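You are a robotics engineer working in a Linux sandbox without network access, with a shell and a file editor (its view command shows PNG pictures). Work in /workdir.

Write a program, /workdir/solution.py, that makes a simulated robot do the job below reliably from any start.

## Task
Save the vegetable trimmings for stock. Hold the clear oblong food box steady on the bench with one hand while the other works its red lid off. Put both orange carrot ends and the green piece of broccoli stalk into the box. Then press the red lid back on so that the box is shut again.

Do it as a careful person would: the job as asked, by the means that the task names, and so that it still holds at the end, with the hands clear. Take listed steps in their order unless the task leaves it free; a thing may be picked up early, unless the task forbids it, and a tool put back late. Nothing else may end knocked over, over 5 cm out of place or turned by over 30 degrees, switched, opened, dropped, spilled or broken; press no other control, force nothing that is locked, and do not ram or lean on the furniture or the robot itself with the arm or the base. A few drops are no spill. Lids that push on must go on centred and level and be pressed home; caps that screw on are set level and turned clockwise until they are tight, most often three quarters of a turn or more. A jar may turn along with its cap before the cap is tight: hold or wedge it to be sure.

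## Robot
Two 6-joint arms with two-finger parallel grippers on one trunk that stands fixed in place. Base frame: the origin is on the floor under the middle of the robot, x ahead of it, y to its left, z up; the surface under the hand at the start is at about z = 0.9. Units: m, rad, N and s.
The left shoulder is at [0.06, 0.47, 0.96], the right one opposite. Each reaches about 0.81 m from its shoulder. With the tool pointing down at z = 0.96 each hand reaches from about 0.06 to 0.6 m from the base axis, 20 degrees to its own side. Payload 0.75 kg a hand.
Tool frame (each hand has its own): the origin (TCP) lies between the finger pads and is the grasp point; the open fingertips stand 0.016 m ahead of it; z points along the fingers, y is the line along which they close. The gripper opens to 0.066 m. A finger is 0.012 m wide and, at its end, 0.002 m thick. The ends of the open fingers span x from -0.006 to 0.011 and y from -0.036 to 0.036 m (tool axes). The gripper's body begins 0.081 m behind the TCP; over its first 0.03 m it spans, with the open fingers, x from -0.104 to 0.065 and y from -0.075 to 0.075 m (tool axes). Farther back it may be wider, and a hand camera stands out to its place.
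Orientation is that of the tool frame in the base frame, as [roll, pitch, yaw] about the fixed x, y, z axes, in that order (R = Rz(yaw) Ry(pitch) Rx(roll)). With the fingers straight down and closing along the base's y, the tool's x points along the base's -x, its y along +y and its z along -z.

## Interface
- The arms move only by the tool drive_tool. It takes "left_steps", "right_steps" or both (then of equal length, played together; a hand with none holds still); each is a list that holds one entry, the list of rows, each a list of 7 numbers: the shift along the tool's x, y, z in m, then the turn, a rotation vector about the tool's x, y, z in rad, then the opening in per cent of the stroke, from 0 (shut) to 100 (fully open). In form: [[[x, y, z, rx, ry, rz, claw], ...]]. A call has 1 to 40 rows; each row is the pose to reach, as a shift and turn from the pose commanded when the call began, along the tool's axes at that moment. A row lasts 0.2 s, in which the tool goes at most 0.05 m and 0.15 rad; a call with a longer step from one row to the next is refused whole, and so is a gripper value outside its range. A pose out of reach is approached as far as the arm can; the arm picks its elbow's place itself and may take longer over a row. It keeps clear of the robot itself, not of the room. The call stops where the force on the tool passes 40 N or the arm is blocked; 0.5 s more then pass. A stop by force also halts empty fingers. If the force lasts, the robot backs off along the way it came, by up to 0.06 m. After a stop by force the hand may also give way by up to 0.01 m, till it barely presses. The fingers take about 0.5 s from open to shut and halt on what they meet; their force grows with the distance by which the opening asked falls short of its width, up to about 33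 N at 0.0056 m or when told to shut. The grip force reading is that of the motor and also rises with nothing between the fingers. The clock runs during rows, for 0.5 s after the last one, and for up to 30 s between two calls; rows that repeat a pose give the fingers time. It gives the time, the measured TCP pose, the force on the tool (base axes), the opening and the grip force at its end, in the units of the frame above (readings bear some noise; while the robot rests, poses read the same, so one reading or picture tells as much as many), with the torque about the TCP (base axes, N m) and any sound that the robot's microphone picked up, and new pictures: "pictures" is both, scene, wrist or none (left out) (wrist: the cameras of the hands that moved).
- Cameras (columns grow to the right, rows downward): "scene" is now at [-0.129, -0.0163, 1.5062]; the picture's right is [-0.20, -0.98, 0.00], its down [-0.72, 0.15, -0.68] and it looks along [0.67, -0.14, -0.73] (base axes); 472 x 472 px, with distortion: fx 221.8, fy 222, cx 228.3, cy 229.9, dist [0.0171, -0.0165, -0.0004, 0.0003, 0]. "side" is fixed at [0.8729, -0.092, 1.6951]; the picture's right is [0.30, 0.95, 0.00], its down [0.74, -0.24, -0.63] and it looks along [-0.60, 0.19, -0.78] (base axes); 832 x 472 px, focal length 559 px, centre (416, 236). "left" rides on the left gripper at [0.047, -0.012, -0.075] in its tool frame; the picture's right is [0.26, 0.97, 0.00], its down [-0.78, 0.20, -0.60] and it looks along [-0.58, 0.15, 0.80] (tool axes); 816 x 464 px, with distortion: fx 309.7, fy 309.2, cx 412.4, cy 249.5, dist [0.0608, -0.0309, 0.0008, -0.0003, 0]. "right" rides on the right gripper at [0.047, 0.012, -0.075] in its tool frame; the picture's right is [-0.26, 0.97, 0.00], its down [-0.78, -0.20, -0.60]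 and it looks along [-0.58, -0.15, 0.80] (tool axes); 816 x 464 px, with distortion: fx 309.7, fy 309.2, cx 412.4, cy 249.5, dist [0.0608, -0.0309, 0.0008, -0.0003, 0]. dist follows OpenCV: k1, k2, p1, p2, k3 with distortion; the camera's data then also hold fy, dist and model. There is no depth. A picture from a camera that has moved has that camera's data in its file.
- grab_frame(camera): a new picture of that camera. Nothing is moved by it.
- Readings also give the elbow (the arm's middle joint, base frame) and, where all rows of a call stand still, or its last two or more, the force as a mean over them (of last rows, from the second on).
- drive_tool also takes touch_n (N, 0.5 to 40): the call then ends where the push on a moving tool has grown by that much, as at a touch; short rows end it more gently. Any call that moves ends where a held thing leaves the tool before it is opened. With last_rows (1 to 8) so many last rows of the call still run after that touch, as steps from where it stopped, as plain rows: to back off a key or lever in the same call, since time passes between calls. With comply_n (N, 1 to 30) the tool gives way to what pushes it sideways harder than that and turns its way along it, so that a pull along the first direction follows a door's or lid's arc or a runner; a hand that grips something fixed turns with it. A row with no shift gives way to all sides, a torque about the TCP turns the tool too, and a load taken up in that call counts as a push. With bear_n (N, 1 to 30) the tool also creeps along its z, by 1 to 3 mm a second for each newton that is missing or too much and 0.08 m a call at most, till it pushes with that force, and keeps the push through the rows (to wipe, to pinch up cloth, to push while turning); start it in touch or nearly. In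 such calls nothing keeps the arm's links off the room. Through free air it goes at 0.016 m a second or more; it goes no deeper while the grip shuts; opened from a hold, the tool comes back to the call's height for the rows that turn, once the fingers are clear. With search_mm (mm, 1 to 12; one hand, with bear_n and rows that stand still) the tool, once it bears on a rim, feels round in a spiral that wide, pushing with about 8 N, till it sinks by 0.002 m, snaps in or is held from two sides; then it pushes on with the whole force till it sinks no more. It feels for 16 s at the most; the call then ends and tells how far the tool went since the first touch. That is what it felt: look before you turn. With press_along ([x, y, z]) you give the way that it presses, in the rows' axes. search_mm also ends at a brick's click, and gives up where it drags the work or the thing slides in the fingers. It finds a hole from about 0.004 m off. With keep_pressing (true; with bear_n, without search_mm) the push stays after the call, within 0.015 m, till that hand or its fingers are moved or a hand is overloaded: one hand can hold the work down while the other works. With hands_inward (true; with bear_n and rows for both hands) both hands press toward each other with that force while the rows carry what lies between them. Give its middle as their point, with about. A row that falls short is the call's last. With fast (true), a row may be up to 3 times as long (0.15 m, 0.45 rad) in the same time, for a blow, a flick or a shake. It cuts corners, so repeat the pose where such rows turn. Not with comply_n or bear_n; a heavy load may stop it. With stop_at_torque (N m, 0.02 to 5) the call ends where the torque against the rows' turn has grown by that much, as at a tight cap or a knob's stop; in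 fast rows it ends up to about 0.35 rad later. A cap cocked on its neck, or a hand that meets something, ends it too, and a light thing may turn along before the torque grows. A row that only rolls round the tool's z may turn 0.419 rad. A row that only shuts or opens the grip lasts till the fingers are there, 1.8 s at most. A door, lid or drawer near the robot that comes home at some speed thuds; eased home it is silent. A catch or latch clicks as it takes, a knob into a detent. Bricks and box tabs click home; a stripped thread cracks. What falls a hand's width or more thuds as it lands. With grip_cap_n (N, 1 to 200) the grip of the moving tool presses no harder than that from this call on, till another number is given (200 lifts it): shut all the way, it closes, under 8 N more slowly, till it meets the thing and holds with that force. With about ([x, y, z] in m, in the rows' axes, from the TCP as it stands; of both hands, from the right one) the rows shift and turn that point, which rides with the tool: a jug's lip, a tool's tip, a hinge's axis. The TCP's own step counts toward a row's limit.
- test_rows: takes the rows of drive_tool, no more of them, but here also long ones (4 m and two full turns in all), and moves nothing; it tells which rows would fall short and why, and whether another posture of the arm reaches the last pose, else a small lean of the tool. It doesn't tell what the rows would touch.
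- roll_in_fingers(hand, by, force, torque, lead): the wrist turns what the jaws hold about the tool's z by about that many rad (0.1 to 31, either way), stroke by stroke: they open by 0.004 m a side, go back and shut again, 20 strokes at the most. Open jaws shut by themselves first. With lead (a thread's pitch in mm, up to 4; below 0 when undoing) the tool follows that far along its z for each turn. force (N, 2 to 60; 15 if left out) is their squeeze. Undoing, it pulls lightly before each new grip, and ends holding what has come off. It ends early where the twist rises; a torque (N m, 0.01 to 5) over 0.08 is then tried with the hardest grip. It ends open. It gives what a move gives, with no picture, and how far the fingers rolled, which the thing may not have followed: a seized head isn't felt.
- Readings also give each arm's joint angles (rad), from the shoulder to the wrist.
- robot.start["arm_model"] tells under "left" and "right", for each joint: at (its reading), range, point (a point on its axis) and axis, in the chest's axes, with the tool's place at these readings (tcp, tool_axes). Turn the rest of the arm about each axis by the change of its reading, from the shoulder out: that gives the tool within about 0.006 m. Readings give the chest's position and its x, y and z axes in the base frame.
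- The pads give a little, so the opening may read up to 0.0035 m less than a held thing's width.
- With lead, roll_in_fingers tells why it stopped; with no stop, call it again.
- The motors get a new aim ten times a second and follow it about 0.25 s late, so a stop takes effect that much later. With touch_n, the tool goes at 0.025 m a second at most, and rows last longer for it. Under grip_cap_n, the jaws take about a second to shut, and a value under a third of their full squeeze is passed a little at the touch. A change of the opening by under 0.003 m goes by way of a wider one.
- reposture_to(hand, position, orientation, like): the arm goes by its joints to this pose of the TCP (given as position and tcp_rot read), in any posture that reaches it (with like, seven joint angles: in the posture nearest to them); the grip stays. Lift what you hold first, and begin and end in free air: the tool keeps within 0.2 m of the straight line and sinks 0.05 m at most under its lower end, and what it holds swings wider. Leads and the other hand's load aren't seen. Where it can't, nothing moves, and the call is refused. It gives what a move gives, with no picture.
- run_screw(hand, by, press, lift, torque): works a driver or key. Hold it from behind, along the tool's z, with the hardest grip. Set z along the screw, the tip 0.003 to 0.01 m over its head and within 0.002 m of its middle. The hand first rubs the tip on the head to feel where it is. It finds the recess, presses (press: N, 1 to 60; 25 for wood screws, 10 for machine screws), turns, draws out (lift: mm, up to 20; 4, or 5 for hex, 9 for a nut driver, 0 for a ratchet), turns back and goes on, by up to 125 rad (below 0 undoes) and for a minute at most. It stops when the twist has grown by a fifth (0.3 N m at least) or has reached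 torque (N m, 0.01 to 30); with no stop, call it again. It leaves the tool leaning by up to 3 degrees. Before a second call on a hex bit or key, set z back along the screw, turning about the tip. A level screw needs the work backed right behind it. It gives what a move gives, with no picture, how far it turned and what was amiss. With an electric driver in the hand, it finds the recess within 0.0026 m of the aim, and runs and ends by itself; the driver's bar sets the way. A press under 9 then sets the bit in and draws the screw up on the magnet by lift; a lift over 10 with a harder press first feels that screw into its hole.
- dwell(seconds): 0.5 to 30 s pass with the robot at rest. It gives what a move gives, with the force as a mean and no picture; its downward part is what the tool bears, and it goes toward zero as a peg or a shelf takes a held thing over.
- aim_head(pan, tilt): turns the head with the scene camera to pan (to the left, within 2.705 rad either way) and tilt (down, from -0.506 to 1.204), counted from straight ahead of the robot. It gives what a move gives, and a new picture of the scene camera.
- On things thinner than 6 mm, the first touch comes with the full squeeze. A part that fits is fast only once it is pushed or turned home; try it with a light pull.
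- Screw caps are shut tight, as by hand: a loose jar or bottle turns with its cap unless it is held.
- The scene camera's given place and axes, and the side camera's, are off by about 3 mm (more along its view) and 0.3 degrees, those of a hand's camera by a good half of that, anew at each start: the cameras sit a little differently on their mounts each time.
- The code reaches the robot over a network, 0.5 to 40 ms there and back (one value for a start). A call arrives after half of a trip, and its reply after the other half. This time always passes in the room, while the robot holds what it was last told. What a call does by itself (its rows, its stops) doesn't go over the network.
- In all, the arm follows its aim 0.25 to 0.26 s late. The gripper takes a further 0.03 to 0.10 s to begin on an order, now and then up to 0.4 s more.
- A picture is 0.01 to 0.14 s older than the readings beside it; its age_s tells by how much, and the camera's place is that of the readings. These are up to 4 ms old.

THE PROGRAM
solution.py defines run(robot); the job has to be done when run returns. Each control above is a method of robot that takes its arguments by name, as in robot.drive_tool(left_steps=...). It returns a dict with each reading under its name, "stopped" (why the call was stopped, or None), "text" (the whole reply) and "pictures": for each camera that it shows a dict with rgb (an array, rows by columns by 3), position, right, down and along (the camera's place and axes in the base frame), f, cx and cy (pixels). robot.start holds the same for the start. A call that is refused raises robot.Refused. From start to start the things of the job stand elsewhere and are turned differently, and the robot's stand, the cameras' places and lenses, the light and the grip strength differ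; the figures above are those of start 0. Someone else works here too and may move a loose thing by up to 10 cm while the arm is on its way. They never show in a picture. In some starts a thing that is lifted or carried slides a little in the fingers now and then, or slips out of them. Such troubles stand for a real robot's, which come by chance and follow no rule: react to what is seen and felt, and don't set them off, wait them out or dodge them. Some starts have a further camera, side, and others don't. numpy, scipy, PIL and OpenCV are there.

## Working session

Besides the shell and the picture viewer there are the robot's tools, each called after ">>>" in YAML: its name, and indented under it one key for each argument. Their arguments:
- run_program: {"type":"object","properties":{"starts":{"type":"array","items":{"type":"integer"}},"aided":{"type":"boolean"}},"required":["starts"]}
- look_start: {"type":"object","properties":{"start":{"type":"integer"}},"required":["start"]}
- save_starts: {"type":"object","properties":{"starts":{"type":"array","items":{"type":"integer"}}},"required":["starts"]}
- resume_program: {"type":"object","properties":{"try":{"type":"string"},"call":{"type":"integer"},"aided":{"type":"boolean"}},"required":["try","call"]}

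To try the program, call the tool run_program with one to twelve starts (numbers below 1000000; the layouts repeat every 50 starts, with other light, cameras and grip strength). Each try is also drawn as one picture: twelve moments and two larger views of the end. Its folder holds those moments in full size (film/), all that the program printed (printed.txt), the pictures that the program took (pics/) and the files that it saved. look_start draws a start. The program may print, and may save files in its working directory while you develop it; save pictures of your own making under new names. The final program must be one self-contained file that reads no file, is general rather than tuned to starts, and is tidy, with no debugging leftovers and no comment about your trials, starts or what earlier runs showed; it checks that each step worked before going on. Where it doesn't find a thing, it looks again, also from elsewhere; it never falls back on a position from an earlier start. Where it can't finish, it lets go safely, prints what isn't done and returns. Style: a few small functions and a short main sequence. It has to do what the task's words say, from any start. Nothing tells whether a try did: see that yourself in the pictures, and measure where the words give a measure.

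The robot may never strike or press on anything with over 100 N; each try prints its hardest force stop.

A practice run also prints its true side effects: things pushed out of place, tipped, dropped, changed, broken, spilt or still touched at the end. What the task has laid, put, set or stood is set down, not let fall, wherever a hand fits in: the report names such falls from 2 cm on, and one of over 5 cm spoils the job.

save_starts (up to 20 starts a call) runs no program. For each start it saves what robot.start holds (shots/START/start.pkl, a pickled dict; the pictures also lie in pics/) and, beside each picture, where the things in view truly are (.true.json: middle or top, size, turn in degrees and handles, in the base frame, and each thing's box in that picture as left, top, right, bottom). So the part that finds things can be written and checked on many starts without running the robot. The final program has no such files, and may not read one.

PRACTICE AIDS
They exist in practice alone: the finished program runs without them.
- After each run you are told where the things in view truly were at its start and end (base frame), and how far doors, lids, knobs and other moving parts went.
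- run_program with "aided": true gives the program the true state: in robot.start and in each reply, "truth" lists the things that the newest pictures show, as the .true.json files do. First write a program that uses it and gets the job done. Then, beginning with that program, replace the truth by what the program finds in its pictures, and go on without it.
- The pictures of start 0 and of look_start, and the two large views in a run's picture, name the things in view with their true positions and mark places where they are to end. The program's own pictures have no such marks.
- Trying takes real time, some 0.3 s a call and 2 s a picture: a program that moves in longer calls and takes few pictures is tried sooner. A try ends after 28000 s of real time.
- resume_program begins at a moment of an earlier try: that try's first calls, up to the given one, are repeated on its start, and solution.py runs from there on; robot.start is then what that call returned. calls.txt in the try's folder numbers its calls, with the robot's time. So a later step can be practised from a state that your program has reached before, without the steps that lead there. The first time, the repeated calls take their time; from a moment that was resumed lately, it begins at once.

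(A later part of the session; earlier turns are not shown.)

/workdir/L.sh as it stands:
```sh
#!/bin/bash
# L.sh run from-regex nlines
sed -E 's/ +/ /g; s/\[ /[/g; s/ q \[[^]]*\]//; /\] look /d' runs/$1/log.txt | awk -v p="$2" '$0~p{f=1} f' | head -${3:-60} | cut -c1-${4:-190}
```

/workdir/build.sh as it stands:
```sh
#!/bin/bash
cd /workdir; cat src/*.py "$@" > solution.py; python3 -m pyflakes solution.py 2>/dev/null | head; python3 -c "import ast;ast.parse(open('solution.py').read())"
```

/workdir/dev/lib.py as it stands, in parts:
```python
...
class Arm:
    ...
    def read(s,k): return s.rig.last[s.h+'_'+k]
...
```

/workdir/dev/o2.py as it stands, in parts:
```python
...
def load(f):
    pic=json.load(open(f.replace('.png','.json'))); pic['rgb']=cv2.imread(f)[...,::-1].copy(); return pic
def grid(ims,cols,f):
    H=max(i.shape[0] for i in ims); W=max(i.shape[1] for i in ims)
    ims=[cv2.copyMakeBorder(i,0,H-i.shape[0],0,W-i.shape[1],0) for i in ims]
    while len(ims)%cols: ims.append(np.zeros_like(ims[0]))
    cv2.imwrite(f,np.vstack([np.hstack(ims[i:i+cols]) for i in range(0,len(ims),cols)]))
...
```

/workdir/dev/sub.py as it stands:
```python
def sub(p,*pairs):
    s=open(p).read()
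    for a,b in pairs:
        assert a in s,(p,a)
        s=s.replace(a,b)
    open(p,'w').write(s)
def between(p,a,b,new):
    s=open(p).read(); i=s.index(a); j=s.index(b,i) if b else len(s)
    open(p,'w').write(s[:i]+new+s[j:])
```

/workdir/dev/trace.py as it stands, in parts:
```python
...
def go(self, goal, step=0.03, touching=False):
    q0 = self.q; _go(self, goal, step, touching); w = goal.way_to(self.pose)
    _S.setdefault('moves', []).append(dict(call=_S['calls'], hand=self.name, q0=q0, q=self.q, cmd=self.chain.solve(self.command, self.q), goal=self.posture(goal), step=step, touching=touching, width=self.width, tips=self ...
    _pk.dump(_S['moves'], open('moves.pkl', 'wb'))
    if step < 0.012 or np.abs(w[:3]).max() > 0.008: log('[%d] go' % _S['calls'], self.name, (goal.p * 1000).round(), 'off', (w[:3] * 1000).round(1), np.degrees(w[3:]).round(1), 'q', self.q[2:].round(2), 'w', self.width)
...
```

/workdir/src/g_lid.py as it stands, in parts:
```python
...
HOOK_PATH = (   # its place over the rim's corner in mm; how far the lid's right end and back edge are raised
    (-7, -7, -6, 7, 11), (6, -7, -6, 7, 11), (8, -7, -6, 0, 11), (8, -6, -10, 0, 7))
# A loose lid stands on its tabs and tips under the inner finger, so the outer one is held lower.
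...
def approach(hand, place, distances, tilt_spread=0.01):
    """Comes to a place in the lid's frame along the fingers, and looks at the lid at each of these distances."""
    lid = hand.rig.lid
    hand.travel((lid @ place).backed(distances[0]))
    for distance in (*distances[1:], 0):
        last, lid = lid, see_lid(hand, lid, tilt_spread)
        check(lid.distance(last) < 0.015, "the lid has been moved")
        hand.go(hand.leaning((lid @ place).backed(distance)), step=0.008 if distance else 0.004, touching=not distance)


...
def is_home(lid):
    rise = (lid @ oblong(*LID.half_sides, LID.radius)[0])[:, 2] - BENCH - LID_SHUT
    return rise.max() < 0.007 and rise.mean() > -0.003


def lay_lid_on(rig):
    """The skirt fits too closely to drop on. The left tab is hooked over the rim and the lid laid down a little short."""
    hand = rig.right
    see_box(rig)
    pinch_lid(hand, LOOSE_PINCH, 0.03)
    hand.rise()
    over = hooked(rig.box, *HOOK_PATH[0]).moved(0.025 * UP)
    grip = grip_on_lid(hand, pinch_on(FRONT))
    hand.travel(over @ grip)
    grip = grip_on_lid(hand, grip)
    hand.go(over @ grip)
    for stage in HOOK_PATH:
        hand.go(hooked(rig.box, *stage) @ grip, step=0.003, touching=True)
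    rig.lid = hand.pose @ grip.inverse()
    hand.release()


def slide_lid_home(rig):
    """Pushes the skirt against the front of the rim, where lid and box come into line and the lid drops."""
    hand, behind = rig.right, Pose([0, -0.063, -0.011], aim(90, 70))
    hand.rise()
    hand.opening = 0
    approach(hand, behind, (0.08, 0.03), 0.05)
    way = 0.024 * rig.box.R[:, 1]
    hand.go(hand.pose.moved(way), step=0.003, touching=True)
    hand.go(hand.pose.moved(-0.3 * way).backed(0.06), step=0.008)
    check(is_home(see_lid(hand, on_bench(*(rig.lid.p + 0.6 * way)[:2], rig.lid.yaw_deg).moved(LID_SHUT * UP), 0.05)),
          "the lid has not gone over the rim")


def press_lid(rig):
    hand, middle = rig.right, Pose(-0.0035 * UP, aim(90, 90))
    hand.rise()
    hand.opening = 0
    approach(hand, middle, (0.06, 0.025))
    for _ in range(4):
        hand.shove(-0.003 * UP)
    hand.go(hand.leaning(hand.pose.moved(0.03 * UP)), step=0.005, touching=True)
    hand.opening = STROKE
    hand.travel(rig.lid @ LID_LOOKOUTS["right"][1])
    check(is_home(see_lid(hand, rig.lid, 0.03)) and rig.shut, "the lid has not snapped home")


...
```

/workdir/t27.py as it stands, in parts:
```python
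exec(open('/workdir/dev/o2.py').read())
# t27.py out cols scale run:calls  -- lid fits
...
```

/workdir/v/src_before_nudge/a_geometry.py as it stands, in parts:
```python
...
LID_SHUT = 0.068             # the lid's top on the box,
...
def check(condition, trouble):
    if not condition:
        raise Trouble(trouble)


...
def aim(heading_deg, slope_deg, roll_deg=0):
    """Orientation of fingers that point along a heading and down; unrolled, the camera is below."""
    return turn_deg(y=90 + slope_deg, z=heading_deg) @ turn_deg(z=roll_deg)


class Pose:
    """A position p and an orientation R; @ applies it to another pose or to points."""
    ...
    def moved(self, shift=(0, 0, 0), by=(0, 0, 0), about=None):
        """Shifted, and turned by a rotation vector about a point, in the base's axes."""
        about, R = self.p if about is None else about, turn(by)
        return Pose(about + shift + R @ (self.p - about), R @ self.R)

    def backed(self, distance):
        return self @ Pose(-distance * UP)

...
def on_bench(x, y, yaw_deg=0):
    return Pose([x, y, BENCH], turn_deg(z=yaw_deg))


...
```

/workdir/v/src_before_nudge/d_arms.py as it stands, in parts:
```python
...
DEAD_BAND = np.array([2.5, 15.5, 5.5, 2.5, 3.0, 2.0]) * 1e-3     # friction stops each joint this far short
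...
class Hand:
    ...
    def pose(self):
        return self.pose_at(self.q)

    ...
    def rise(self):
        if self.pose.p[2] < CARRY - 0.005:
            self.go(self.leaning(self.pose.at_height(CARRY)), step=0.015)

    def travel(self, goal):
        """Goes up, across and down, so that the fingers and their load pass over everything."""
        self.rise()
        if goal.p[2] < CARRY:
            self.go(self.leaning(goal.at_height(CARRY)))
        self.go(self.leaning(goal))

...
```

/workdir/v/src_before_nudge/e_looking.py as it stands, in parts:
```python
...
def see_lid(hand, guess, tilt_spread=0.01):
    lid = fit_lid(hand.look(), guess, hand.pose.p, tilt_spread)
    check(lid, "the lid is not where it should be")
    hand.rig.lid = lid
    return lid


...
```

```bash
cd /workdir && python3 - <<'E'
exec(open('dev/sub.py').read())
p='src/g_lid.py'
sub(p,("    (-7, -7, -6, 7, 11), (6, -7, -6, 7, 11), (8, -7, -6, 0, 11), (8, -6, -10, 0, 7))",
       "    (-7, -7, -6, 7, 11), (7, -7, -6, 7, 11), (9, -7, -6, 0, 11), (9, 8, -6, 0, 11), (9, 10, -8, 0, 0))"),
      ('The left tab is hooked over the rim and the lid laid down a little short.','It is hooked over the rim at one end and one side, then levelled.'))
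between(p,'def slide_lid_home','def press_lid','''def slide_lid_home(rig):
    """If the lid's back edge has stayed on the rim, a push from the front lets it drop."""
    hand, behind = rig.right, Pose([0, -0.063, -0.011], aim(90, 70))
    hand.rise()
    hand.opening = 0
    hand.travel((rig.lid @ behind).backed(0.08))
    if not is_home(see_lid(hand, rig.lid, 0.05)):
        approach(hand, behind, (0.08, 0.03), 0.05)
        hand.go(hand.pose.moved(0.019 * rig.box.R[:, 1]), step=0.003, touching=True)
        hand.go((rig.lid @ behind).backed(0.07), step=0.008, touching=True)
        pushed = on_bench(*rig.lid.p[:2], rig.lid.yaw_deg) @ Pose([0, 0.008, LID_SHUT])
        check(is_home(see_lid(hand, pushed, 0.05)), "the lid has not gone over the rim")


''')
E
./build.sh dev/trace.py dev/e23.py; echo 7 > dev/count.txt
cat > t29.py <<'E'
exec(open('/workdir/dev/o2.py').read())
import matplotlib; matplotlib.use('Agg'); import matplotlib.pyplot as plt
fig,ax=plt.subplots(2,3,figsize=(16,9)); ax=ax.ravel()
for f in sorted(glob.glob(sys.argv[1])):
    for m in pickle.load(open(f,'rb')):
        if m['hand']!='right' or m['cmd'] is None or (m['touching'] and m['step']>0.0035): continue
        lag=(m['cmd']-m['q'])*1e3; d=m['q']-m['q0']; r=np.linalg.norm(m['tips'][:2]-[0.06,-0.47])
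        for j in range(6):
            if abs(d[j])>0.006: ax[j].plot(r,lag[j],('^' if d[j]>0 else 'v'),color=('r' if d[j]>0 else 'b'),mfc='none' if m['step']>0.012 else None,ms=5)
for j in range(6): ax[j].set_title('joint %d band %.1f'%(j,DEAD_BAND[j]*1e3)); ax[j].grid()
plt.tight_layout(); plt.savefig('v/a.png',dpi=80)
E
python3 t29.py 'runs/0[23]*/moves.pkl'
```

```text
Traceback (most recent call last):
  File "/workdir/t29.py", line 2, in <module>
    import matplotlib; matplotlib.use('Agg'); import matplotlib.pyplot as plt
    ^^^^^^^^^^^^^^^^^
ModuleNotFoundError: No module named 'matplotlib'
```

View /workdir/v/a.png

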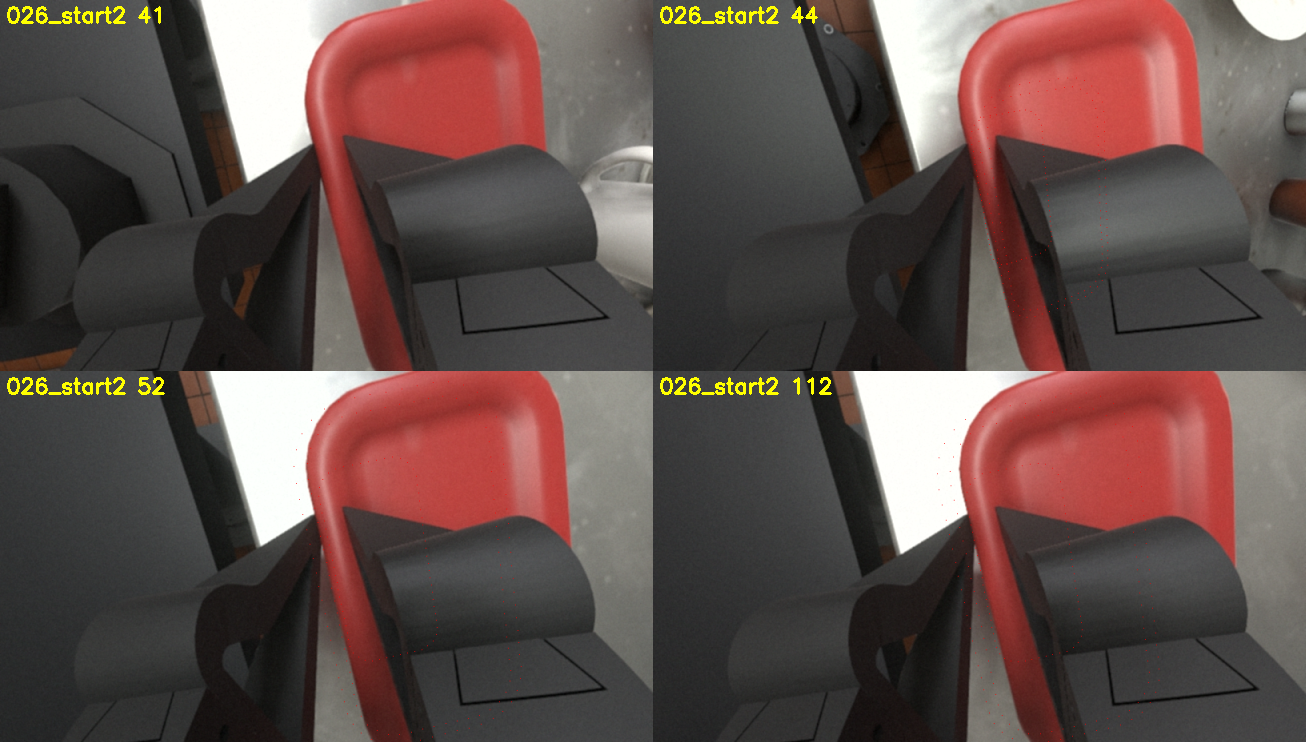

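>>> resume_program:
  try: "024_start4"
  call: 174
  aided: true

```text
start 4: the program ran to its end; ended at 353 s after 47 calls; force stops 0; side effects: none; picture: runs/034_start4/film.png
truly, at the start (base frame, m): food box middle [0.36, -0.124, 0.93], turned -90.0 degrees; carrot end middle [0.574, -0.11, 0.908], turned 153.0 degrees; broccoli stalk middle [0.499, 0.1, 0.909], turned -18.0 degrees; carrot end middle [0.421, 0.086, 0.908], turned -92.0 degrees; lid middle [0.36, -0.124, 0.959], turned -90.0 degrees; sponge middle [0.585, 0.316, 0.916]
truly, at the end (base frame, m): food box middle [0.363, -0.134, 0.93], turned -87.0 degrees; carrot end middle [0.353, -0.095, 0.912], turned 116.0 degrees; broccoli stalk middle [0.351, -0.123, 0.921], turned -85.0 degrees; carrot end middle [0.365, -0.17, 0.912], turned 54.0 degrees; coffee mug middle [0.58, -0.414, 0.947], turned 110.0 degrees; lid middle [0.363, -0.134, 0.959], turned -87.0 degrees; worn scouring pad middle [0.6, 0.5, 0.905]; sponge middle [0.585, 0.316, 0.916]
truly, parts that move: dial turns from 0 (shut) to 355 (open) degrees: 0 at the start, 0 to 0 on the way, 0 at the end; left cupboard door turns from 0 (shut) to 95 (open) degrees: 0 at the start, 0 to 0 on the way, 0 at the end
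7 dz 0.002 err [3. 3. 2.] 2.5
True
```

```bash
cd /workdir && cat > t29.py <<'E'
exec(open('/workdir/dev/o2.py').read())
rows=[]
for f in sorted(glob.glob(sys.argv[1])):
    for m in pickle.load(open(f,'rb')):
        if m['hand']!='right' or m['cmd'] is None or (m['touching'] and m['step']>0.0035): continue
        lag=(m['cmd']-m['q'])*1e3; d=m['q']-m['q0']; r=np.linalg.norm(m['tips'][:2]-[0.06,-0.47])
        rows.append(np.r_[r,m['step'],d,lag])
R=np.array(rows); print(len(R))
for j in range(6):
    print('joint',j,'band',DEAD_BAND[j]*1e3)
    for lo,hi in ((.15,.25),(.25,.32),(.32,.38),(.38,.44),(.44,.5),(.5,.6)):
        S=R[(R[:,0]>lo)&(R[:,0]<=hi)&(R[:,1]<0.012)]; a=S[S[:,2+j]>0.006,8+j]; b=S[S[:,2+j]<-0.006,8+j]
        if len(a) and len(b): print('   r %.2f  + %6.1f ±%.1f (%d)   - %6.1f ±%.1f (%d)   band %.1f sag %.1f'%(lo,a.mean(),a.std(),len(a),b.mean(),b.std(),len(b),(a.mean()-b.mean())/2,(a.mean()+b.mean())/2))
E
python3 t29.py 'runs/0[23]*/moves.pkl'; ./L.sh 034_start4 'jaws right' 25 200 | sed -E 's/\| (car|bro) [^|]*//g'
```

```text
212
joint 0 band 2.5
   r 0.25  +   -2.1 ±2.6 (14)   -   -8.2 ±3.0 (9)   band 3.0 sag -5.2
   r 0.32  +   -3.8 ±0.0 (1)   -  -11.0 ±2.8 (15)   band 3.6 sag -7.4
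   r 0.38  +   -3.5 ±2.1 (4)   -   -8.8 ±1.0 (9)   band 2.6 sag -6.2
joint 1 band 15.5
   r 0.25  +    3.1 ±5.9 (18)   -  -24.1 ±1.7 (5)   band 13.6 sag -10.5
   r 0.32  +   -1.1 ±3.0 (11)   -  -26.1 ±1.4 (7)   band 12.5 sag -13.6
   r 0.38  +    0.3 ±1.4 (10)   -  -26.5 ±3.1 (4)   band 13.4 sag -13.1
   r 0.44  +    4.3 ±3.2 (13)   -  -32.0 ±2.5 (10)   band 18.1 sag -13.9
joint 2 band 5.5
   r 0.25  +    2.6 ±6.9 (15)   -   -5.4 ±3.7 (8)   band 4.0 sag -1.4
   r 0.32  +   13.6 ±3.1 (15)   -   -1.3 ±2.4 (4)   band 7.5 sag 6.2
   r 0.38  +   11.0 ±2.4 (6)   -   -5.3 ±4.3 (8)   band 8.2 sag 2.8
   r 0.44  +   13.1 ±3.3 (18)   -   -6.1 ±2.7 (6)   band 9.6 sag 3.5
joint 3 band 2.5
   r 0.25  +   -2.9 ±17.4 (18)   -   12.8 ±2.6 (4)   band -7.8 sag 5.0
   r 0.32  +   14.6 ±5.8 (11)   -   11.3 ±5.0 (3)   band 1.7 sag 13.0
   r 0.38  +   15.7 ±4.1 (9)   -   10.2 ±3.2 (4)   band 2.8 sag 12.9
   r 0.44  +   12.7 ±6.0 (17)   -    8.4 ±1.2 (2)   band 2.2 sag 10.6
joint 4 band 3.0
   r 0.25  +   13.5 ±2.1 (4)   -    6.2 ±5.6 (19)   band 3.6 sag 9.8
   r 0.32  +   19.4 ±2.6 (4)   -    4.5 ±4.8 (11)   band 7.5 sag 11.9
   r 0.38  +    9.5 ±2.3 (4)   -   -1.3 ±4.3 (10)   band 5.4 sag 4.1
   r 0.44  +   18.3 ±3.3 (6)   -    4.6 ±4.2 (17)   band 6.9 sag 11.5
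joint 5 band 2.0
   r 0.15  +   -7.0 ±0.9 (3)   -   -6.4 ±3.9 (4)   band -0.3 sag -6.7
   r 0.25  +   -2.2 ±9.6 (5)   -   -3.3 ±11.6 (14)   band 0.6 sag -2.8
   r 0.32  +   -6.6 ±6.7 (3)   -  -11.1 ±6.9 (14)   band 2.2 sag -8.8
   r 0.38  +  -15.3 ±3.9 (4)   -  -19.5 ±1.5 (6)   band 2.1 sag -17.4
   r 0.44  +   -0.9 ±0.0 (1)   -  -14.5 ±6.0 (19)   band 6.8 sag -7.7
 [15] jaws right 0 {'force': 5, 'rows': 8} -> 0.0118 3.5
 [16] jaws right 0 {} -> 0.0112 23.1
 [18] TRUE foo [352 -134 930] y-89 t0 | lid [373 -367 1005] y-89 t12
 = fit_lid [369.2 -367. 1014.3] y-89.4 t12.0 
 = grip_on_lid [-40. -43.2 -1.4] y-178.9 t24.9 
 [21] TRUE foo [352 -134 930] y-89 t0 | lid [344 -117 1008] y-87 t13
 = fit_lid [343. -116.1 1017.9] y-87.5 t13.0 
 = grip_on_lid [-40. -43.3 -1.4] y-178.9 t25.0 
 [23] go right [298. -81. 978.] off [0.1 1.1 0.7] [0.1 -0.5 0.5] w 0.011
 [24] go right [299. -95. 978.] off [0.1 2.2 -0.1] [0.2 -0.4 0.3] w 0.0112
 [25] go right [299. -99. 973.] off [1.4 2.1 0.1] [0.2 -0.7 -0.2] w 0.011
 [26] go right [314. -98. 973.] off [-1.3 1.3 -0.9] [0.2 -0.1 0. ] w 0.0109
 [27] go right [319. -98. 971.] off [-1.3 2.1 0.2] [0.4 -0.3 -0.1] w 0.0109
 [28] jaws right 0.0199 {} -> 0.0198 0.2
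 [29] go right [317. -117. 1016.] off [-1.4 1.5 -0.5] [0.3 -0.6 0. ] w 0.0198
 > slide_lid_home 
 [31] TRUE foo [362 -135 930] y-87 t0 | lid [362 -135 961] y-87 t0
 = fit_lid [362.5 -134.1 970.3] y-87.5 t0.2 
 = is_home 
 > press_lid 
 = fit_lid [363.5 -134.2 969.9] y-87.8 t0.2 
 [34] go right [364. -134. 991.] off [1.6 -0.2 1.6] [0. 0.2 0. ] w 0.0
 = fit_lid [362.7 -134.7 970.2] y-87.8 t0.2 
 [36] go right [363. -135. 967.] off [0.7 -0.1 0.1] [-0. -0. 0.] w 0.0
 [37] ** ['heard: snap']
```

```bash
cd /workdir; ./build.sh dev/trace.py
```

```text
(no output)
```

>>> run_program:
  starts: [1,5,6,7,8,9,11,12,13,15,21,25]
  aided: true

```text
start 1: the program ran to its end; ended at 278 s after 181 calls; force stops 0; side effects: none; picture: runs/035_start1/film.png
truly, at the start (base frame, m): food box middle [0.31, -0.2, 0.93], turned -90.0 degrees; carrot end middle [0.437, -0.19, 0.908], turned 178.0 degrees; broccoli stalk middle [0.283, -0.029, 0.909], turned 50.0 degrees; carrot end middle [0.371, 0.084, 0.908], turned 56.0 degrees; lid middle [0.31, -0.2, 0.959], turned -90.0 degrees; worn scouring pad middle [0.55, 0.45, 0.905]; coffee mug middle [0.53, -0.49, 0.947], turned 110.0 degrees; sponge middle [0.535, 0.24, 0.916]
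truly, at the end (base frame, m): food box middle [0.313, -0.211, 0.93], turned -89.0 degrees; carrot end middle [0.304, -0.175, 0.912], turned 146.0 degrees; broccoli stalk middle [0.305, -0.214, 0.913], turned -1.0 degrees; carrot end middle [0.301, -0.247, 0.912], turned -5.0 degrees; lid middle [0.313, -0.211, 0.959], turned -89.0 degrees; coffee mug middle [0.53, -0.49, 0.947], turned 110.0 degrees; worn scouring pad middle [0.55, 0.45, 0.905]; sponge middle [0.535, 0.24, 0.916]; saucepan lid middle [0.682, -0.51, 1.015], turned 115.0 degrees; saucepan middle [0.647, -0.435, 0.949], turned 115.0 degrees
truly, parts that move: dial turns from 0 (shut) to 355 (open) degrees: 0 at the start, 0 to 0 on the way, 0 at the end; top drawer slides from 0 (shut) to 420 (open) mm: 0 at the start, 0 to 0 on the way, 0 at the end; left cupboard door turns from 0 (shut) to 95 (open) degrees: 0 at the start, 0 to 0 on the way, 0 at the end; middle drawer slides from 0 (shut) to 420 (open) mm: 0 at the start, 0 to 0 on the way, 0 at the end
The trimmings are in the box and the box is shut.

start 5: the program ran to its end; ended at 587 s after 384 calls; force stops 0; side effects: food box was pushed out of place; picture: runs/035_start5/film.png
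truly, at the start (base frame, m): food box middle [0.31, -0.183, 0.93], turned -90.0 degrees; carrot end middle [0.476, -0.167, 0.908], turned -33.0 degrees; broccoli stalk middle [0.399, 0.079, 0.909], turned -65.0 degrees; carrot end middle [0.376, -0.052, 0.908], turned 65.0 degrees; lid middle [0.31, -0.183, 0.959], turned -90.0 degrees; worn scouring pad middle [0.55, 0.45, 0.905]; sponge middle [0.535, 0.257, 0.916]; coffee mug middle [0.53, -0.473, 0.947], turned 110.0 degrees
truly, at the end (base frame, m): food box middle [0.39, -0.21, 0.93], turned -95.0 degrees; carrot end middle [0.378, -0.252, 0.912], turned -77.0 degrees; broccoli stalk middle [0.371, -0.207, 0.913], turned -92.0 degrees; carrot end middle [0.383, -0.166, 0.912], turned -101.0 degrees; coffee mug middle [0.53, -0.473, 0.947], turned 110.0 degrees; lid middle [0.391, -0.21, 0.961], turned -95.0 degrees; worn scouring pad middle [0.55, 0.45, 0.905]; sponge middle [0.535, 0.257, 0.916]; saucepan lid middle [0.682, -0.493, 1.015], turned 115.0 degrees; saucepan middle [0.647, -0.418, 0.949], turned 115.0 degrees
truly, parts that move: dial turns from 0 (shut) to 355 (open) degrees: 0 at the start, 0 to 0 on the way, 0 at the end; top drawer slides from 0 (shut) to 420 (open) mm: 0 at the start, 0 to 0 on the way, 0 at the end; left cupboard door turns from 0 (shut) to 95 (open) degrees: 0 at the start, 0 to 0 on the way, 0 at the end; middle drawer slides from 0 (shut) to 420 (open) mm: 0 at the start, 0 to 0 on the way, 0 at the end
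open_box: the carrot end is not where it was
shut_box: the lid has not gone over the rim
shut_box: the lid has not gone over the rim
shut_box: the lid has not gone over the rim
The trimmings are in the box and the box is shut.

start 6: the program ran to its end; ended at 502 s after 328 calls; force stops 0; side effects: food box was pushed out of place; picture: runs/035_start6/film.png
truly, at the start (base frame, m): food box middle [0.36, -0.187, 0.93], turned -90.0 degrees; carrot end middle [0.481, -0.169, 0.908], turned -54.0 degrees; broccoli stalk middle [0.397, -0.065, 0.909], turned 52.0 degrees; carrot end middle [0.483, 0.038, 0.908], turned -114.0 degrees; lid middle [0.36, -0.187, 0.959], turned -90.0 degrees; worn scouring pad middle [0.6, 0.45, 0.905]; sponge middle [0.585, 0.253, 0.916]
truly, at the end (base frame, m): food box middle [0.407, -0.214, 0.93], turned -97.0 degrees; carrot end middle [0.408, -0.174, 0.912], turned -93.0 degrees; broccoli stalk middle [0.397, -0.21, 0.913], turned -8.0 degrees; carrot end middle [0.385, -0.248, 0.912], turned -176.0 degrees; lid middle [0.407, -0.214, 0.961], turned -97.0 degrees; coffee mug middle [0.58, -0.477, 0.947], turned 110.0 degrees; worn scouring pad middle [0.6, 0.45, 0.905]; sponge middle [0.585, 0.253, 0.916]
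truly, parts that move: dial turns from 0 (shut) to 355 (open) degrees: 0 at the start, 0 to 0 on the way, 0 at the end; top drawer slides from 0 (shut) to 420 (open) mm: 0 at the start, 0 to 0 on the way, 0 at the end; left cupboard door turns from 0 (shut) to 95 (open) degrees: 0 at the start, 0 to 0 on the way, 0 at the end; middle drawer slides from 0 (shut) to 420 (open) mm: 0 at the start, 0 to 0 on the way, 0 at the end
shut_box: the lid has not gone over the rim
shut_box: the lid has not gone over the rim
The trimmings are in the box and the box is shut.

start 7: the program ran to its end; ended at 344 s after 221 calls; force stops 0; side effects: none; picture: runs/035_start7/film.png
truly, at the start (base frame, m): food box middle [0.36, -0.174, 0.93], turned -90.0 degrees; carrot end middle [0.39, -0.024, 0.908], turned -112.0 degrees; broccoli stalk middle [0.476, 0.1, 0.909], turned -82.0 degrees; carrot end middle [0.486, 0.025, 0.908], turned 159.0 degrees; lid middle [0.36, -0.174, 0.959], turned -90.0 degrees; sponge middle [0.585, 0.266, 0.916]
truly, at the end (base frame, m): food box middle [0.364, -0.183, 0.93], turned -89.0 degrees; carrot end middle [0.356, -0.137, 0.912], turned -131.0 degrees; broccoli stalk middle [0.355, -0.184, 0.913], turned -89.0 degrees; carrot end middle [0.348, -0.226, 0.912], turned 93.0 degrees; lid middle [0.364, -0.183, 0.959], turned -89.0 degrees; coffee mug middle [0.58, -0.464, 0.947], turned 110.0 degrees; worn scouring pad middle [0.6, 0.45, 0.905]; sponge middle [0.585, 0.266, 0.916]
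truly, parts that move: dial turns from 0 (shut) to 355 (open) degrees: 0 at the start, 0 to 0 on the way, 0 at the end; top drawer slides from 0 (shut) to 420 (open) mm: 0 at the start, 0 to 0 on the way, 0 at the end; left cupboard door turns from 0 (shut) to 95 (open) degrees: 0 at the start, 0 to 0 on the way, 0 at the end; middle drawer slides from 0 (shut) to 420 (open) mm: 0 at the start, 0 to 0 on the way, 0 at the end
The trimmings are in the box and the box is shut.

start 8: the program ran to its end; ended at 314 s after 199 calls; force stops 0; side effects: none; picture: runs/035_start8/film.png
truly, at the start (base frame, m): food box middle [0.36, -0.15, 0.93], turned -90.0 degrees; carrot end middle [0.486, -0.149, 0.908], turned 33.0 degrees; broccoli stalk middle [0.492, -0.034, 0.909], turned 172.0 degrees; carrot end middle [0.459, 0.053, 0.908], turned 52.0 degrees; lid middle [0.36, -0.15, 0.959], turned -90.0 degrees; worn scouring pad middle [0.6, 0.5, 0.905]; sponge middle [0.585, 0.29, 0.916]; coffee mug middle [0.58, -0.44, 0.947], turned 110.0 degrees
truly, at the end (base frame, m): food box middle [0.366, -0.158, 0.93], turned -90.0 degrees; carrot end middle [0.361, -0.123, 0.912], turned -9.0 degrees; broccoli stalk middle [0.37, -0.161, 0.913], turned -87.0 degrees; carrot end middle [0.35, -0.197, 0.912], turned -8.0 degrees; coffee mug middle [0.58, -0.44, 0.947], turned 110.0 degrees; lid middle [0.366, -0.158, 0.961], turned -90.0 degrees; worn scouring pad middle [0.6, 0.5, 0.905]; sponge middle [0.585, 0.29, 0.916]
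truly, parts that move: dial turns from 0 (shut) to 355 (open) degrees: 0 at the start, 0 to 0 on the way, 0 at the end; top drawer slides from 0 (shut) to 420 (open) mm: 0 at the start, 0 to 0 on the way, 0 at the end; left cupboard door turns from 0 (shut) to 95 (open) degrees: 0 at the start, 0 to 0 on the way, 0 at the end; middle drawer slides from 0 (shut) to 420 (open) mm: 0 at the start, 0 to 0 on the way, 0 at the end
fill_box: the right hand was stopped: stopped in row 7 (right hand): the held thing left the tool; the commanded pose is now the measured one
The trimmings are in the box and the box is shut.

start 9: the program ran to its end; ended at 520 s after 321 calls; force stops 0; side effects: none; picture: runs/035_start9/film.png
truly, at the start (base frame, m): food box middle [0.31, -0.191, 0.93], turned -90.0 degrees; carrot end middle [0.379, -0.023, 0.908], turned -155.0 degrees; broccoli stalk middle [0.382, 0.077, 0.909], turned 66.0 degrees; carrot end middle [0.324, -0.006, 0.908], turned -117.0 degrees; lid middle [0.31, -0.191, 0.959], turned -90.0 degrees; sponge middle [0.535, 0.249, 0.916]; dirty plate middle [0.625, 0.029, 0.912], turned -90.0 degrees; coffee mug middle [0.53, -0.481, 0.947], turned 110.0 degrees
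truly, at the end (base frame, m): food box middle [0.338, -0.213, 0.93], turned -92.0 degrees; carrot end middle [0.33, -0.246, 0.912], turned -142.0 degrees; broccoli stalk middle [0.327, -0.211, 0.913], turned -2.0 degrees; carrot end middle [0.335, -0.175, 0.912], turned -157.0 degrees; lid middle [0.338, -0.213, 0.959], turned -92.0 degrees; coffee mug middle [0.53, -0.481, 0.947], turned 110.0 degrees; worn scouring pad middle [0.55, 0.45, 0.905]; sponge middle [0.535, 0.249, 0.916]; saucepan lid middle [0.682, -0.502, 1.015], turned 115.0 degrees; saucepan middle [0.647, -0.427, 0.949], turned 115.0 degrees
truly, parts that move: dial turns from 0 (shut) to 355 (open) degrees: 0 at the start, 0 to 0 on the way, 0 at the end; top drawer slides from 0 (shut) to 420 (open) mm: 0 at the start, 0 to 0 on the way, 0 at the end; left cupboard door turns from 0 (shut) to 95 (open) degrees: 0 at the start, 0 to 0 on the way, 0 at the end; middle drawer slides from 0 (shut) to 420 (open) mm: 0 at the start, 0 to 0 on the way, 0 at the end
shut_box: the right hand was stopped: stopped in row 6 (right hand): the held thing left the tool; the commanded pose is now the measured one
shut_box: the lid has slipped out
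shut_box: the lid has not gone over the rim
The trimmings are in the box and the box is shut.

start 11: the program ran to its end; ended at 339 s after 220 calls; force stops 0; side effects: none; picture: runs/035_start11/film.png
truly, at the start (base frame, m): food box middle [0.36, -0.215, 0.93], turned -90.0 degrees; carrot end middle [0.463, -0.25, 0.908], turned -173.0 degrees; broccoli stalk middle [0.458, -0.077, 0.909], turned -46.0 degrees; carrot end middle [0.428, 0.044, 0.908], turned 41.0 degrees; lid middle [0.36, -0.215, 0.959], turned -90.0 degrees; worn scouring pad middle [0.6, 0.45, 0.905]; coffee mug middle [0.58, -0.505, 0.947], turned 110.0 degrees
truly, at the end (base frame, m): food box middle [0.371, -0.231, 0.93], turned -93.0 degrees; carrot end middle [0.365, -0.192, 0.912], turned 171.0 degrees; broccoli stalk middle [0.364, -0.232, 0.913], turned -94.0 degrees; carrot end middle [0.358, -0.272, 0.912], turned -13.0 degrees; lid middle [0.371, -0.231, 0.959], turned -93.0 degrees; coffee mug middle [0.58, -0.505, 0.947], turned 110.0 degrees; worn scouring pad middle [0.6, 0.45, 0.905]
truly, parts that move: dial turns from 0 (shut) to 355 (open) degrees: 0 at the start, 0 to 0 on the way, 0 at the end; top drawer slides from 0 (shut) to 420 (open) mm: 0 at the start, 0 to 0 on the way, 0 at the end; left cupboard door turns from 0 (shut) to 95 (open) degrees: 0 at the start, 0 to 0 on the way, 0 at the end; middle drawer slides from 0 (shut) to 420 (open) mm: 0 at the start, 0 to 0 on the way, 0 at the end
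open_box: the right hand was stopped: stopped in row 4 (left hand): the held thing left the tool; the commanded pose is now the measured one
open_box: the lid is not where it should be
fill_box: the right hand was stopped: stopped in row 7 (right hand): the held thing left the tool; the commanded pose is now the measured one
The trimmings are in the box and the box is shut.

start 12: the program ran to its end; ended at 394 s after 139 calls; force stops 0; side effects: none; picture: runs/035_start12/film.png
truly, at the start (base frame, m): food box middle [0.46, -0.143, 0.93], turned -90.0 degrees; carrot end middle [0.575, -0.183, 0.908], turned 50.0 degrees; broccoli stalk middle [0.414, 0.006, 0.909], turned 170.0 degrees; carrot end middle [0.497, 0.097, 0.908], turned -72.0 degrees; lid middle [0.46, -0.143, 0.959], turned -90.0 degrees
truly, at the end (base frame, m): food box middle [0.46, -0.149, 0.93], turned -92.0 degrees; carrot end middle [0.456, -0.113, 0.912], turned 51.0 degrees; broccoli stalk middle [0.51, 0.013, 0.909], turned 172.0 degrees; carrot end middle [0.497, 0.097, 0.908], turned -72.0 degrees; lid middle [0.478, -0.381, 0.918], turned -90.0 degrees
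truly, parts that move: dial turns from 0 (shut) to 355 (open) degrees: 0 at the start, 0 to 0 on the way, 0 at the end; top drawer slides from 0 (shut) to 420 (open) mm: 0 at the start, 0 to 0 on the way, 0 at the end; left cupboard door turns from 0 (shut) to 95 (open) degrees: 0 at the start, 0 to 0 on the way, 0 at the end
open_box: the broccoli stalk is not where it was
fill_box: there is no free place on the bench
fill_box: there is no free place on the bench
fill_box: there is no free place on the bench
fill_box: there is no free place on the bench
fill_box: there is no free place on the bench
fill_box: there is no free place on the bench
Not done: put the trimmings in, press the lid on

start 13: the program ran to its end; ended at 328 s after 222 calls; force stops 0; side effects: none; picture: runs/035_start13/film.png
truly, at the start (base frame, m): food box middle [0.31, -0.256, 0.93], turned -90.0 degrees; carrot end middle [0.435, -0.289, 0.908], turned -86.0 degrees; broccoli stalk middle [0.28, -0.046, 0.909], turned -113.0 degrees; carrot end middle [0.35, 0.008, 0.908], turned -163.0 degrees; lid middle [0.31, -0.256, 0.959], turned -90.0 degrees; worn scouring pad middle [0.55, 0.4, 0.905]; coffee mug middle [0.53, -0.546, 0.947], turned 110.0 degrees; sponge middle [0.535, 0.184, 0.916]
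truly, at the end (base frame, m): food box middle [0.319, -0.266, 0.93], turned -90.0 degrees; carrot end middle [0.317, -0.303, 0.912], turned -71.0 degrees; broccoli stalk middle [0.312, -0.266, 0.913], turned 177.0 degrees; carrot end middle [0.318, -0.229, 0.912], turned -61.0 degrees; lid middle [0.318, -0.266, 0.961], turned -90.0 degrees; coffee mug middle [0.53, -0.546, 0.947], turned 110.0 degrees; worn scouring pad middle [0.55, 0.4, 0.905]; saucepan lid middle [0.682, -0.566, 1.015], turned 115.0 degrees; saucepan middle [0.647, -0.491, 0.949], turned 115.0 degrees
truly, parts that move: dial turns from 0 (shut) to 355 (open) degrees: 0 at the start, 0 to 0 on the way, 0 at the end; top drawer slides from 0 (shut) to 420 (open) mm: 0 at the start, 0 to 0 on the way, 0 at the end; left cupboard door turns from 0 (shut) to 95 (open) degrees: 0 at the start, 0 to 0 on the way, 0 at the end; middle drawer slides from 0 (shut) to 420 (open) mm: 0 at the start, 0 to 0 on the way, 0 at the end
fill_box: the carrot end is not where it was
The trimmings are in the box and the box is shut.

start 15: the program ran to its end; ended at 353 s after 167 calls; force stops 0; side effects: none; picture: runs/035_start15/film.png
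truly, at the start (base frame, m): food box middle [0.41, -0.176, 0.93], turned -90.0 degrees; carrot end middle [0.499, -0.104, 0.908], turned -153.0 degrees; broccoli stalk middle [0.419, 0.11, 0.909], turned 136.0 degrees; carrot end middle [0.497, 0.066, 0.908], turned -43.0 degrees; lid middle [0.41, -0.176, 0.959], turned -90.0 degrees
truly, at the end (base frame, m): food box middle [0.412, -0.182, 0.93], turned -92.0 degrees; carrot end middle [0.411, -0.144, 0.912], turned -166.0 degrees; broccoli stalk middle [0.419, 0.11, 0.909], turned 136.0 degrees; carrot end middle [0.403, -0.214, 0.912], turned -109.0 degrees; lid middle [0.432, -0.413, 0.918], turned -89.0 degrees; coffee mug middle [0.63, -0.466, 0.947], turned 110.0 degrees
truly, parts that move: dial turns from 0 (shut) to 355 (open) degrees: 0 at the start, 0 to 0 on the way, 0 at the end; top drawer slides from 0 (shut) to 420 (open) mm: 0 at the start, 0 to 0 on the way, 0 at the end; left cupboard door turns from 0 (shut) to 95 (open) degrees: 0 at the start, 0 to 0 on the way, 0 at the end; middle drawer slides from 0 (shut) to 420 (open) mm: 0 at the start, 0 to 0 on the way, 0 at the end
fill_box: there is no free place on the bench
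fill_box: there is no free place on the bench
fill_box: there is no free place on the bench
fill_box: there is no free place on the bench
fill_box: there is no free place on the bench
fill_box: there is no free place on the bench
Not done: put the trimmings in, press the lid on

start 21: the program ran to its end; ended at 348 s after 216 calls; force stops 0; side effects: none; picture: runs/035_start21/film.png
truly, at the start (base frame, m): food box middle [0.31, -0.129, 0.93], turned -90.0 degrees; carrot end middle [0.414, -0.161, 0.908], turned 22.0 degrees; broccoli stalk middle [0.419, 0.132, 0.909], turned 45.0 degrees; carrot end middle [0.354, 0.111, 0.908], turned 27.0 degrees; lid middle [0.31, -0.129, 0.959], turned -90.0 degrees; coffee mug middle [0.53, -0.419, 0.947], turned 110.0 degrees; sponge middle [0.535, 0.311, 0.916]; dirty plate middle [0.625, 0.091, 0.912], turned -90.0 degrees
truly, at the end (base frame, m): food box middle [0.314, -0.139, 0.93], turned -89.0 degrees; carrot end middle [0.312, -0.098, 0.912], turned 13.0 degrees; broccoli stalk middle [0.315, -0.142, 0.913], turned -89.0 degrees; carrot end middle [0.301, -0.185, 0.912], turned -26.0 degrees; coffee mug middle [0.53, -0.419, 0.947], turned 110.0 degrees; worn scouring pad middle [0.55, 0.5, 0.905]; lid middle [0.314, -0.139, 0.959], turned -89.0 degrees; sponge middle [0.535, 0.311, 0.916]; saucepan lid middle [0.682, -0.439, 1.015], turned 115.0 degrees; saucepan middle [0.647, -0.364, 0.949], turned 115.0 degrees
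truly, parts that move: dial turns from 0 (shut) to 355 (open) degrees: 0 at the start, 0 to 0 on the way, 0 at the end; top drawer slides from 0 (shut) to 420 (open) mm: 0 at the start, 0 to 0 on the way, 0 at the end; left cupboard door turns from 0 (shut) to 95 (open) degrees: 0 at the start, 0 to 0 on the way, 0 at the end; middle drawer slides from 0 (shut) to 420 (open) mm: 0 at the start, 0 to 0 on the way, 0 at the end
fill_box: the broccoli stalk is not where it was
The trimmings are in the box and the box is shut.

start 25: the program ran to its end; ended at 374 s after 171 calls; force stops 0; side effects: none; picture: runs/035_start25/film.png
truly, at the start (base frame, m): food box middle [0.31, -0.138, 0.93], turned -90.0 degrees; carrot end middle [0.446, -0.196, 0.908], turned -52.0 degrees; broccoli stalk middle [0.305, 0.099, 0.909], turned -56.0 degrees; carrot end middle [0.397, 0.003, 0.908], turned -139.0 degrees; lid middle [0.31, -0.138, 0.959], turned -90.0 degrees; worn scouring pad middle [0.55, 0.5, 0.905]; sponge middle [0.535, 0.302, 0.916]; coffee mug middle [0.53, -0.427, 0.947], turned 110.0 degrees
truly, at the end (base frame, m): food box middle [0.313, -0.044, 0.93], turned -89.0 degrees; carrot end middle [0.31, -0.011, 0.912], turned -85.0 degrees; broccoli stalk middle [0.305, 0.099, 0.909], turned -56.0 degrees; carrot end middle [0.307, -0.082, 0.912], turned 150.0 degrees; lid middle [0.318, -0.375, 0.918], turned -92.0 degrees; coffee mug middle [0.53, -0.427, 0.947], turned 110.0 degrees; worn scouring pad middle [0.55, 0.5, 0.905]; sponge middle [0.535, 0.302, 0.916]; saucepan lid middle [0.682, -0.448, 1.015], turned 115.0 degrees; saucepan middle [0.647, -0.373, 0.949], turned 115.0 degrees
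truly, parts that move: dial turns from 0 (shut) to 355 (open) degrees: 0 at the start, 0 to 0 on the way, 0 at the end; top drawer slides from 0 (shut) to 420 (open) mm: 0 at the start, 0 to 0 on the way, 0 at the end; left cupboard door turns from 0 (shut) to 95 (open) degrees: 0 at the start, 0 to 0 on the way, 0 at the end
fill_box: there is no free place on the bench
fill_box: there is no free place on the bench
fill_box: there is no free place on the bench
fill_box: there is no free place on the bench
fill_box: there is no free place on the bench
fill_box: there is no free place on the bench
Not done: put the trimmings in, press the lid on
```

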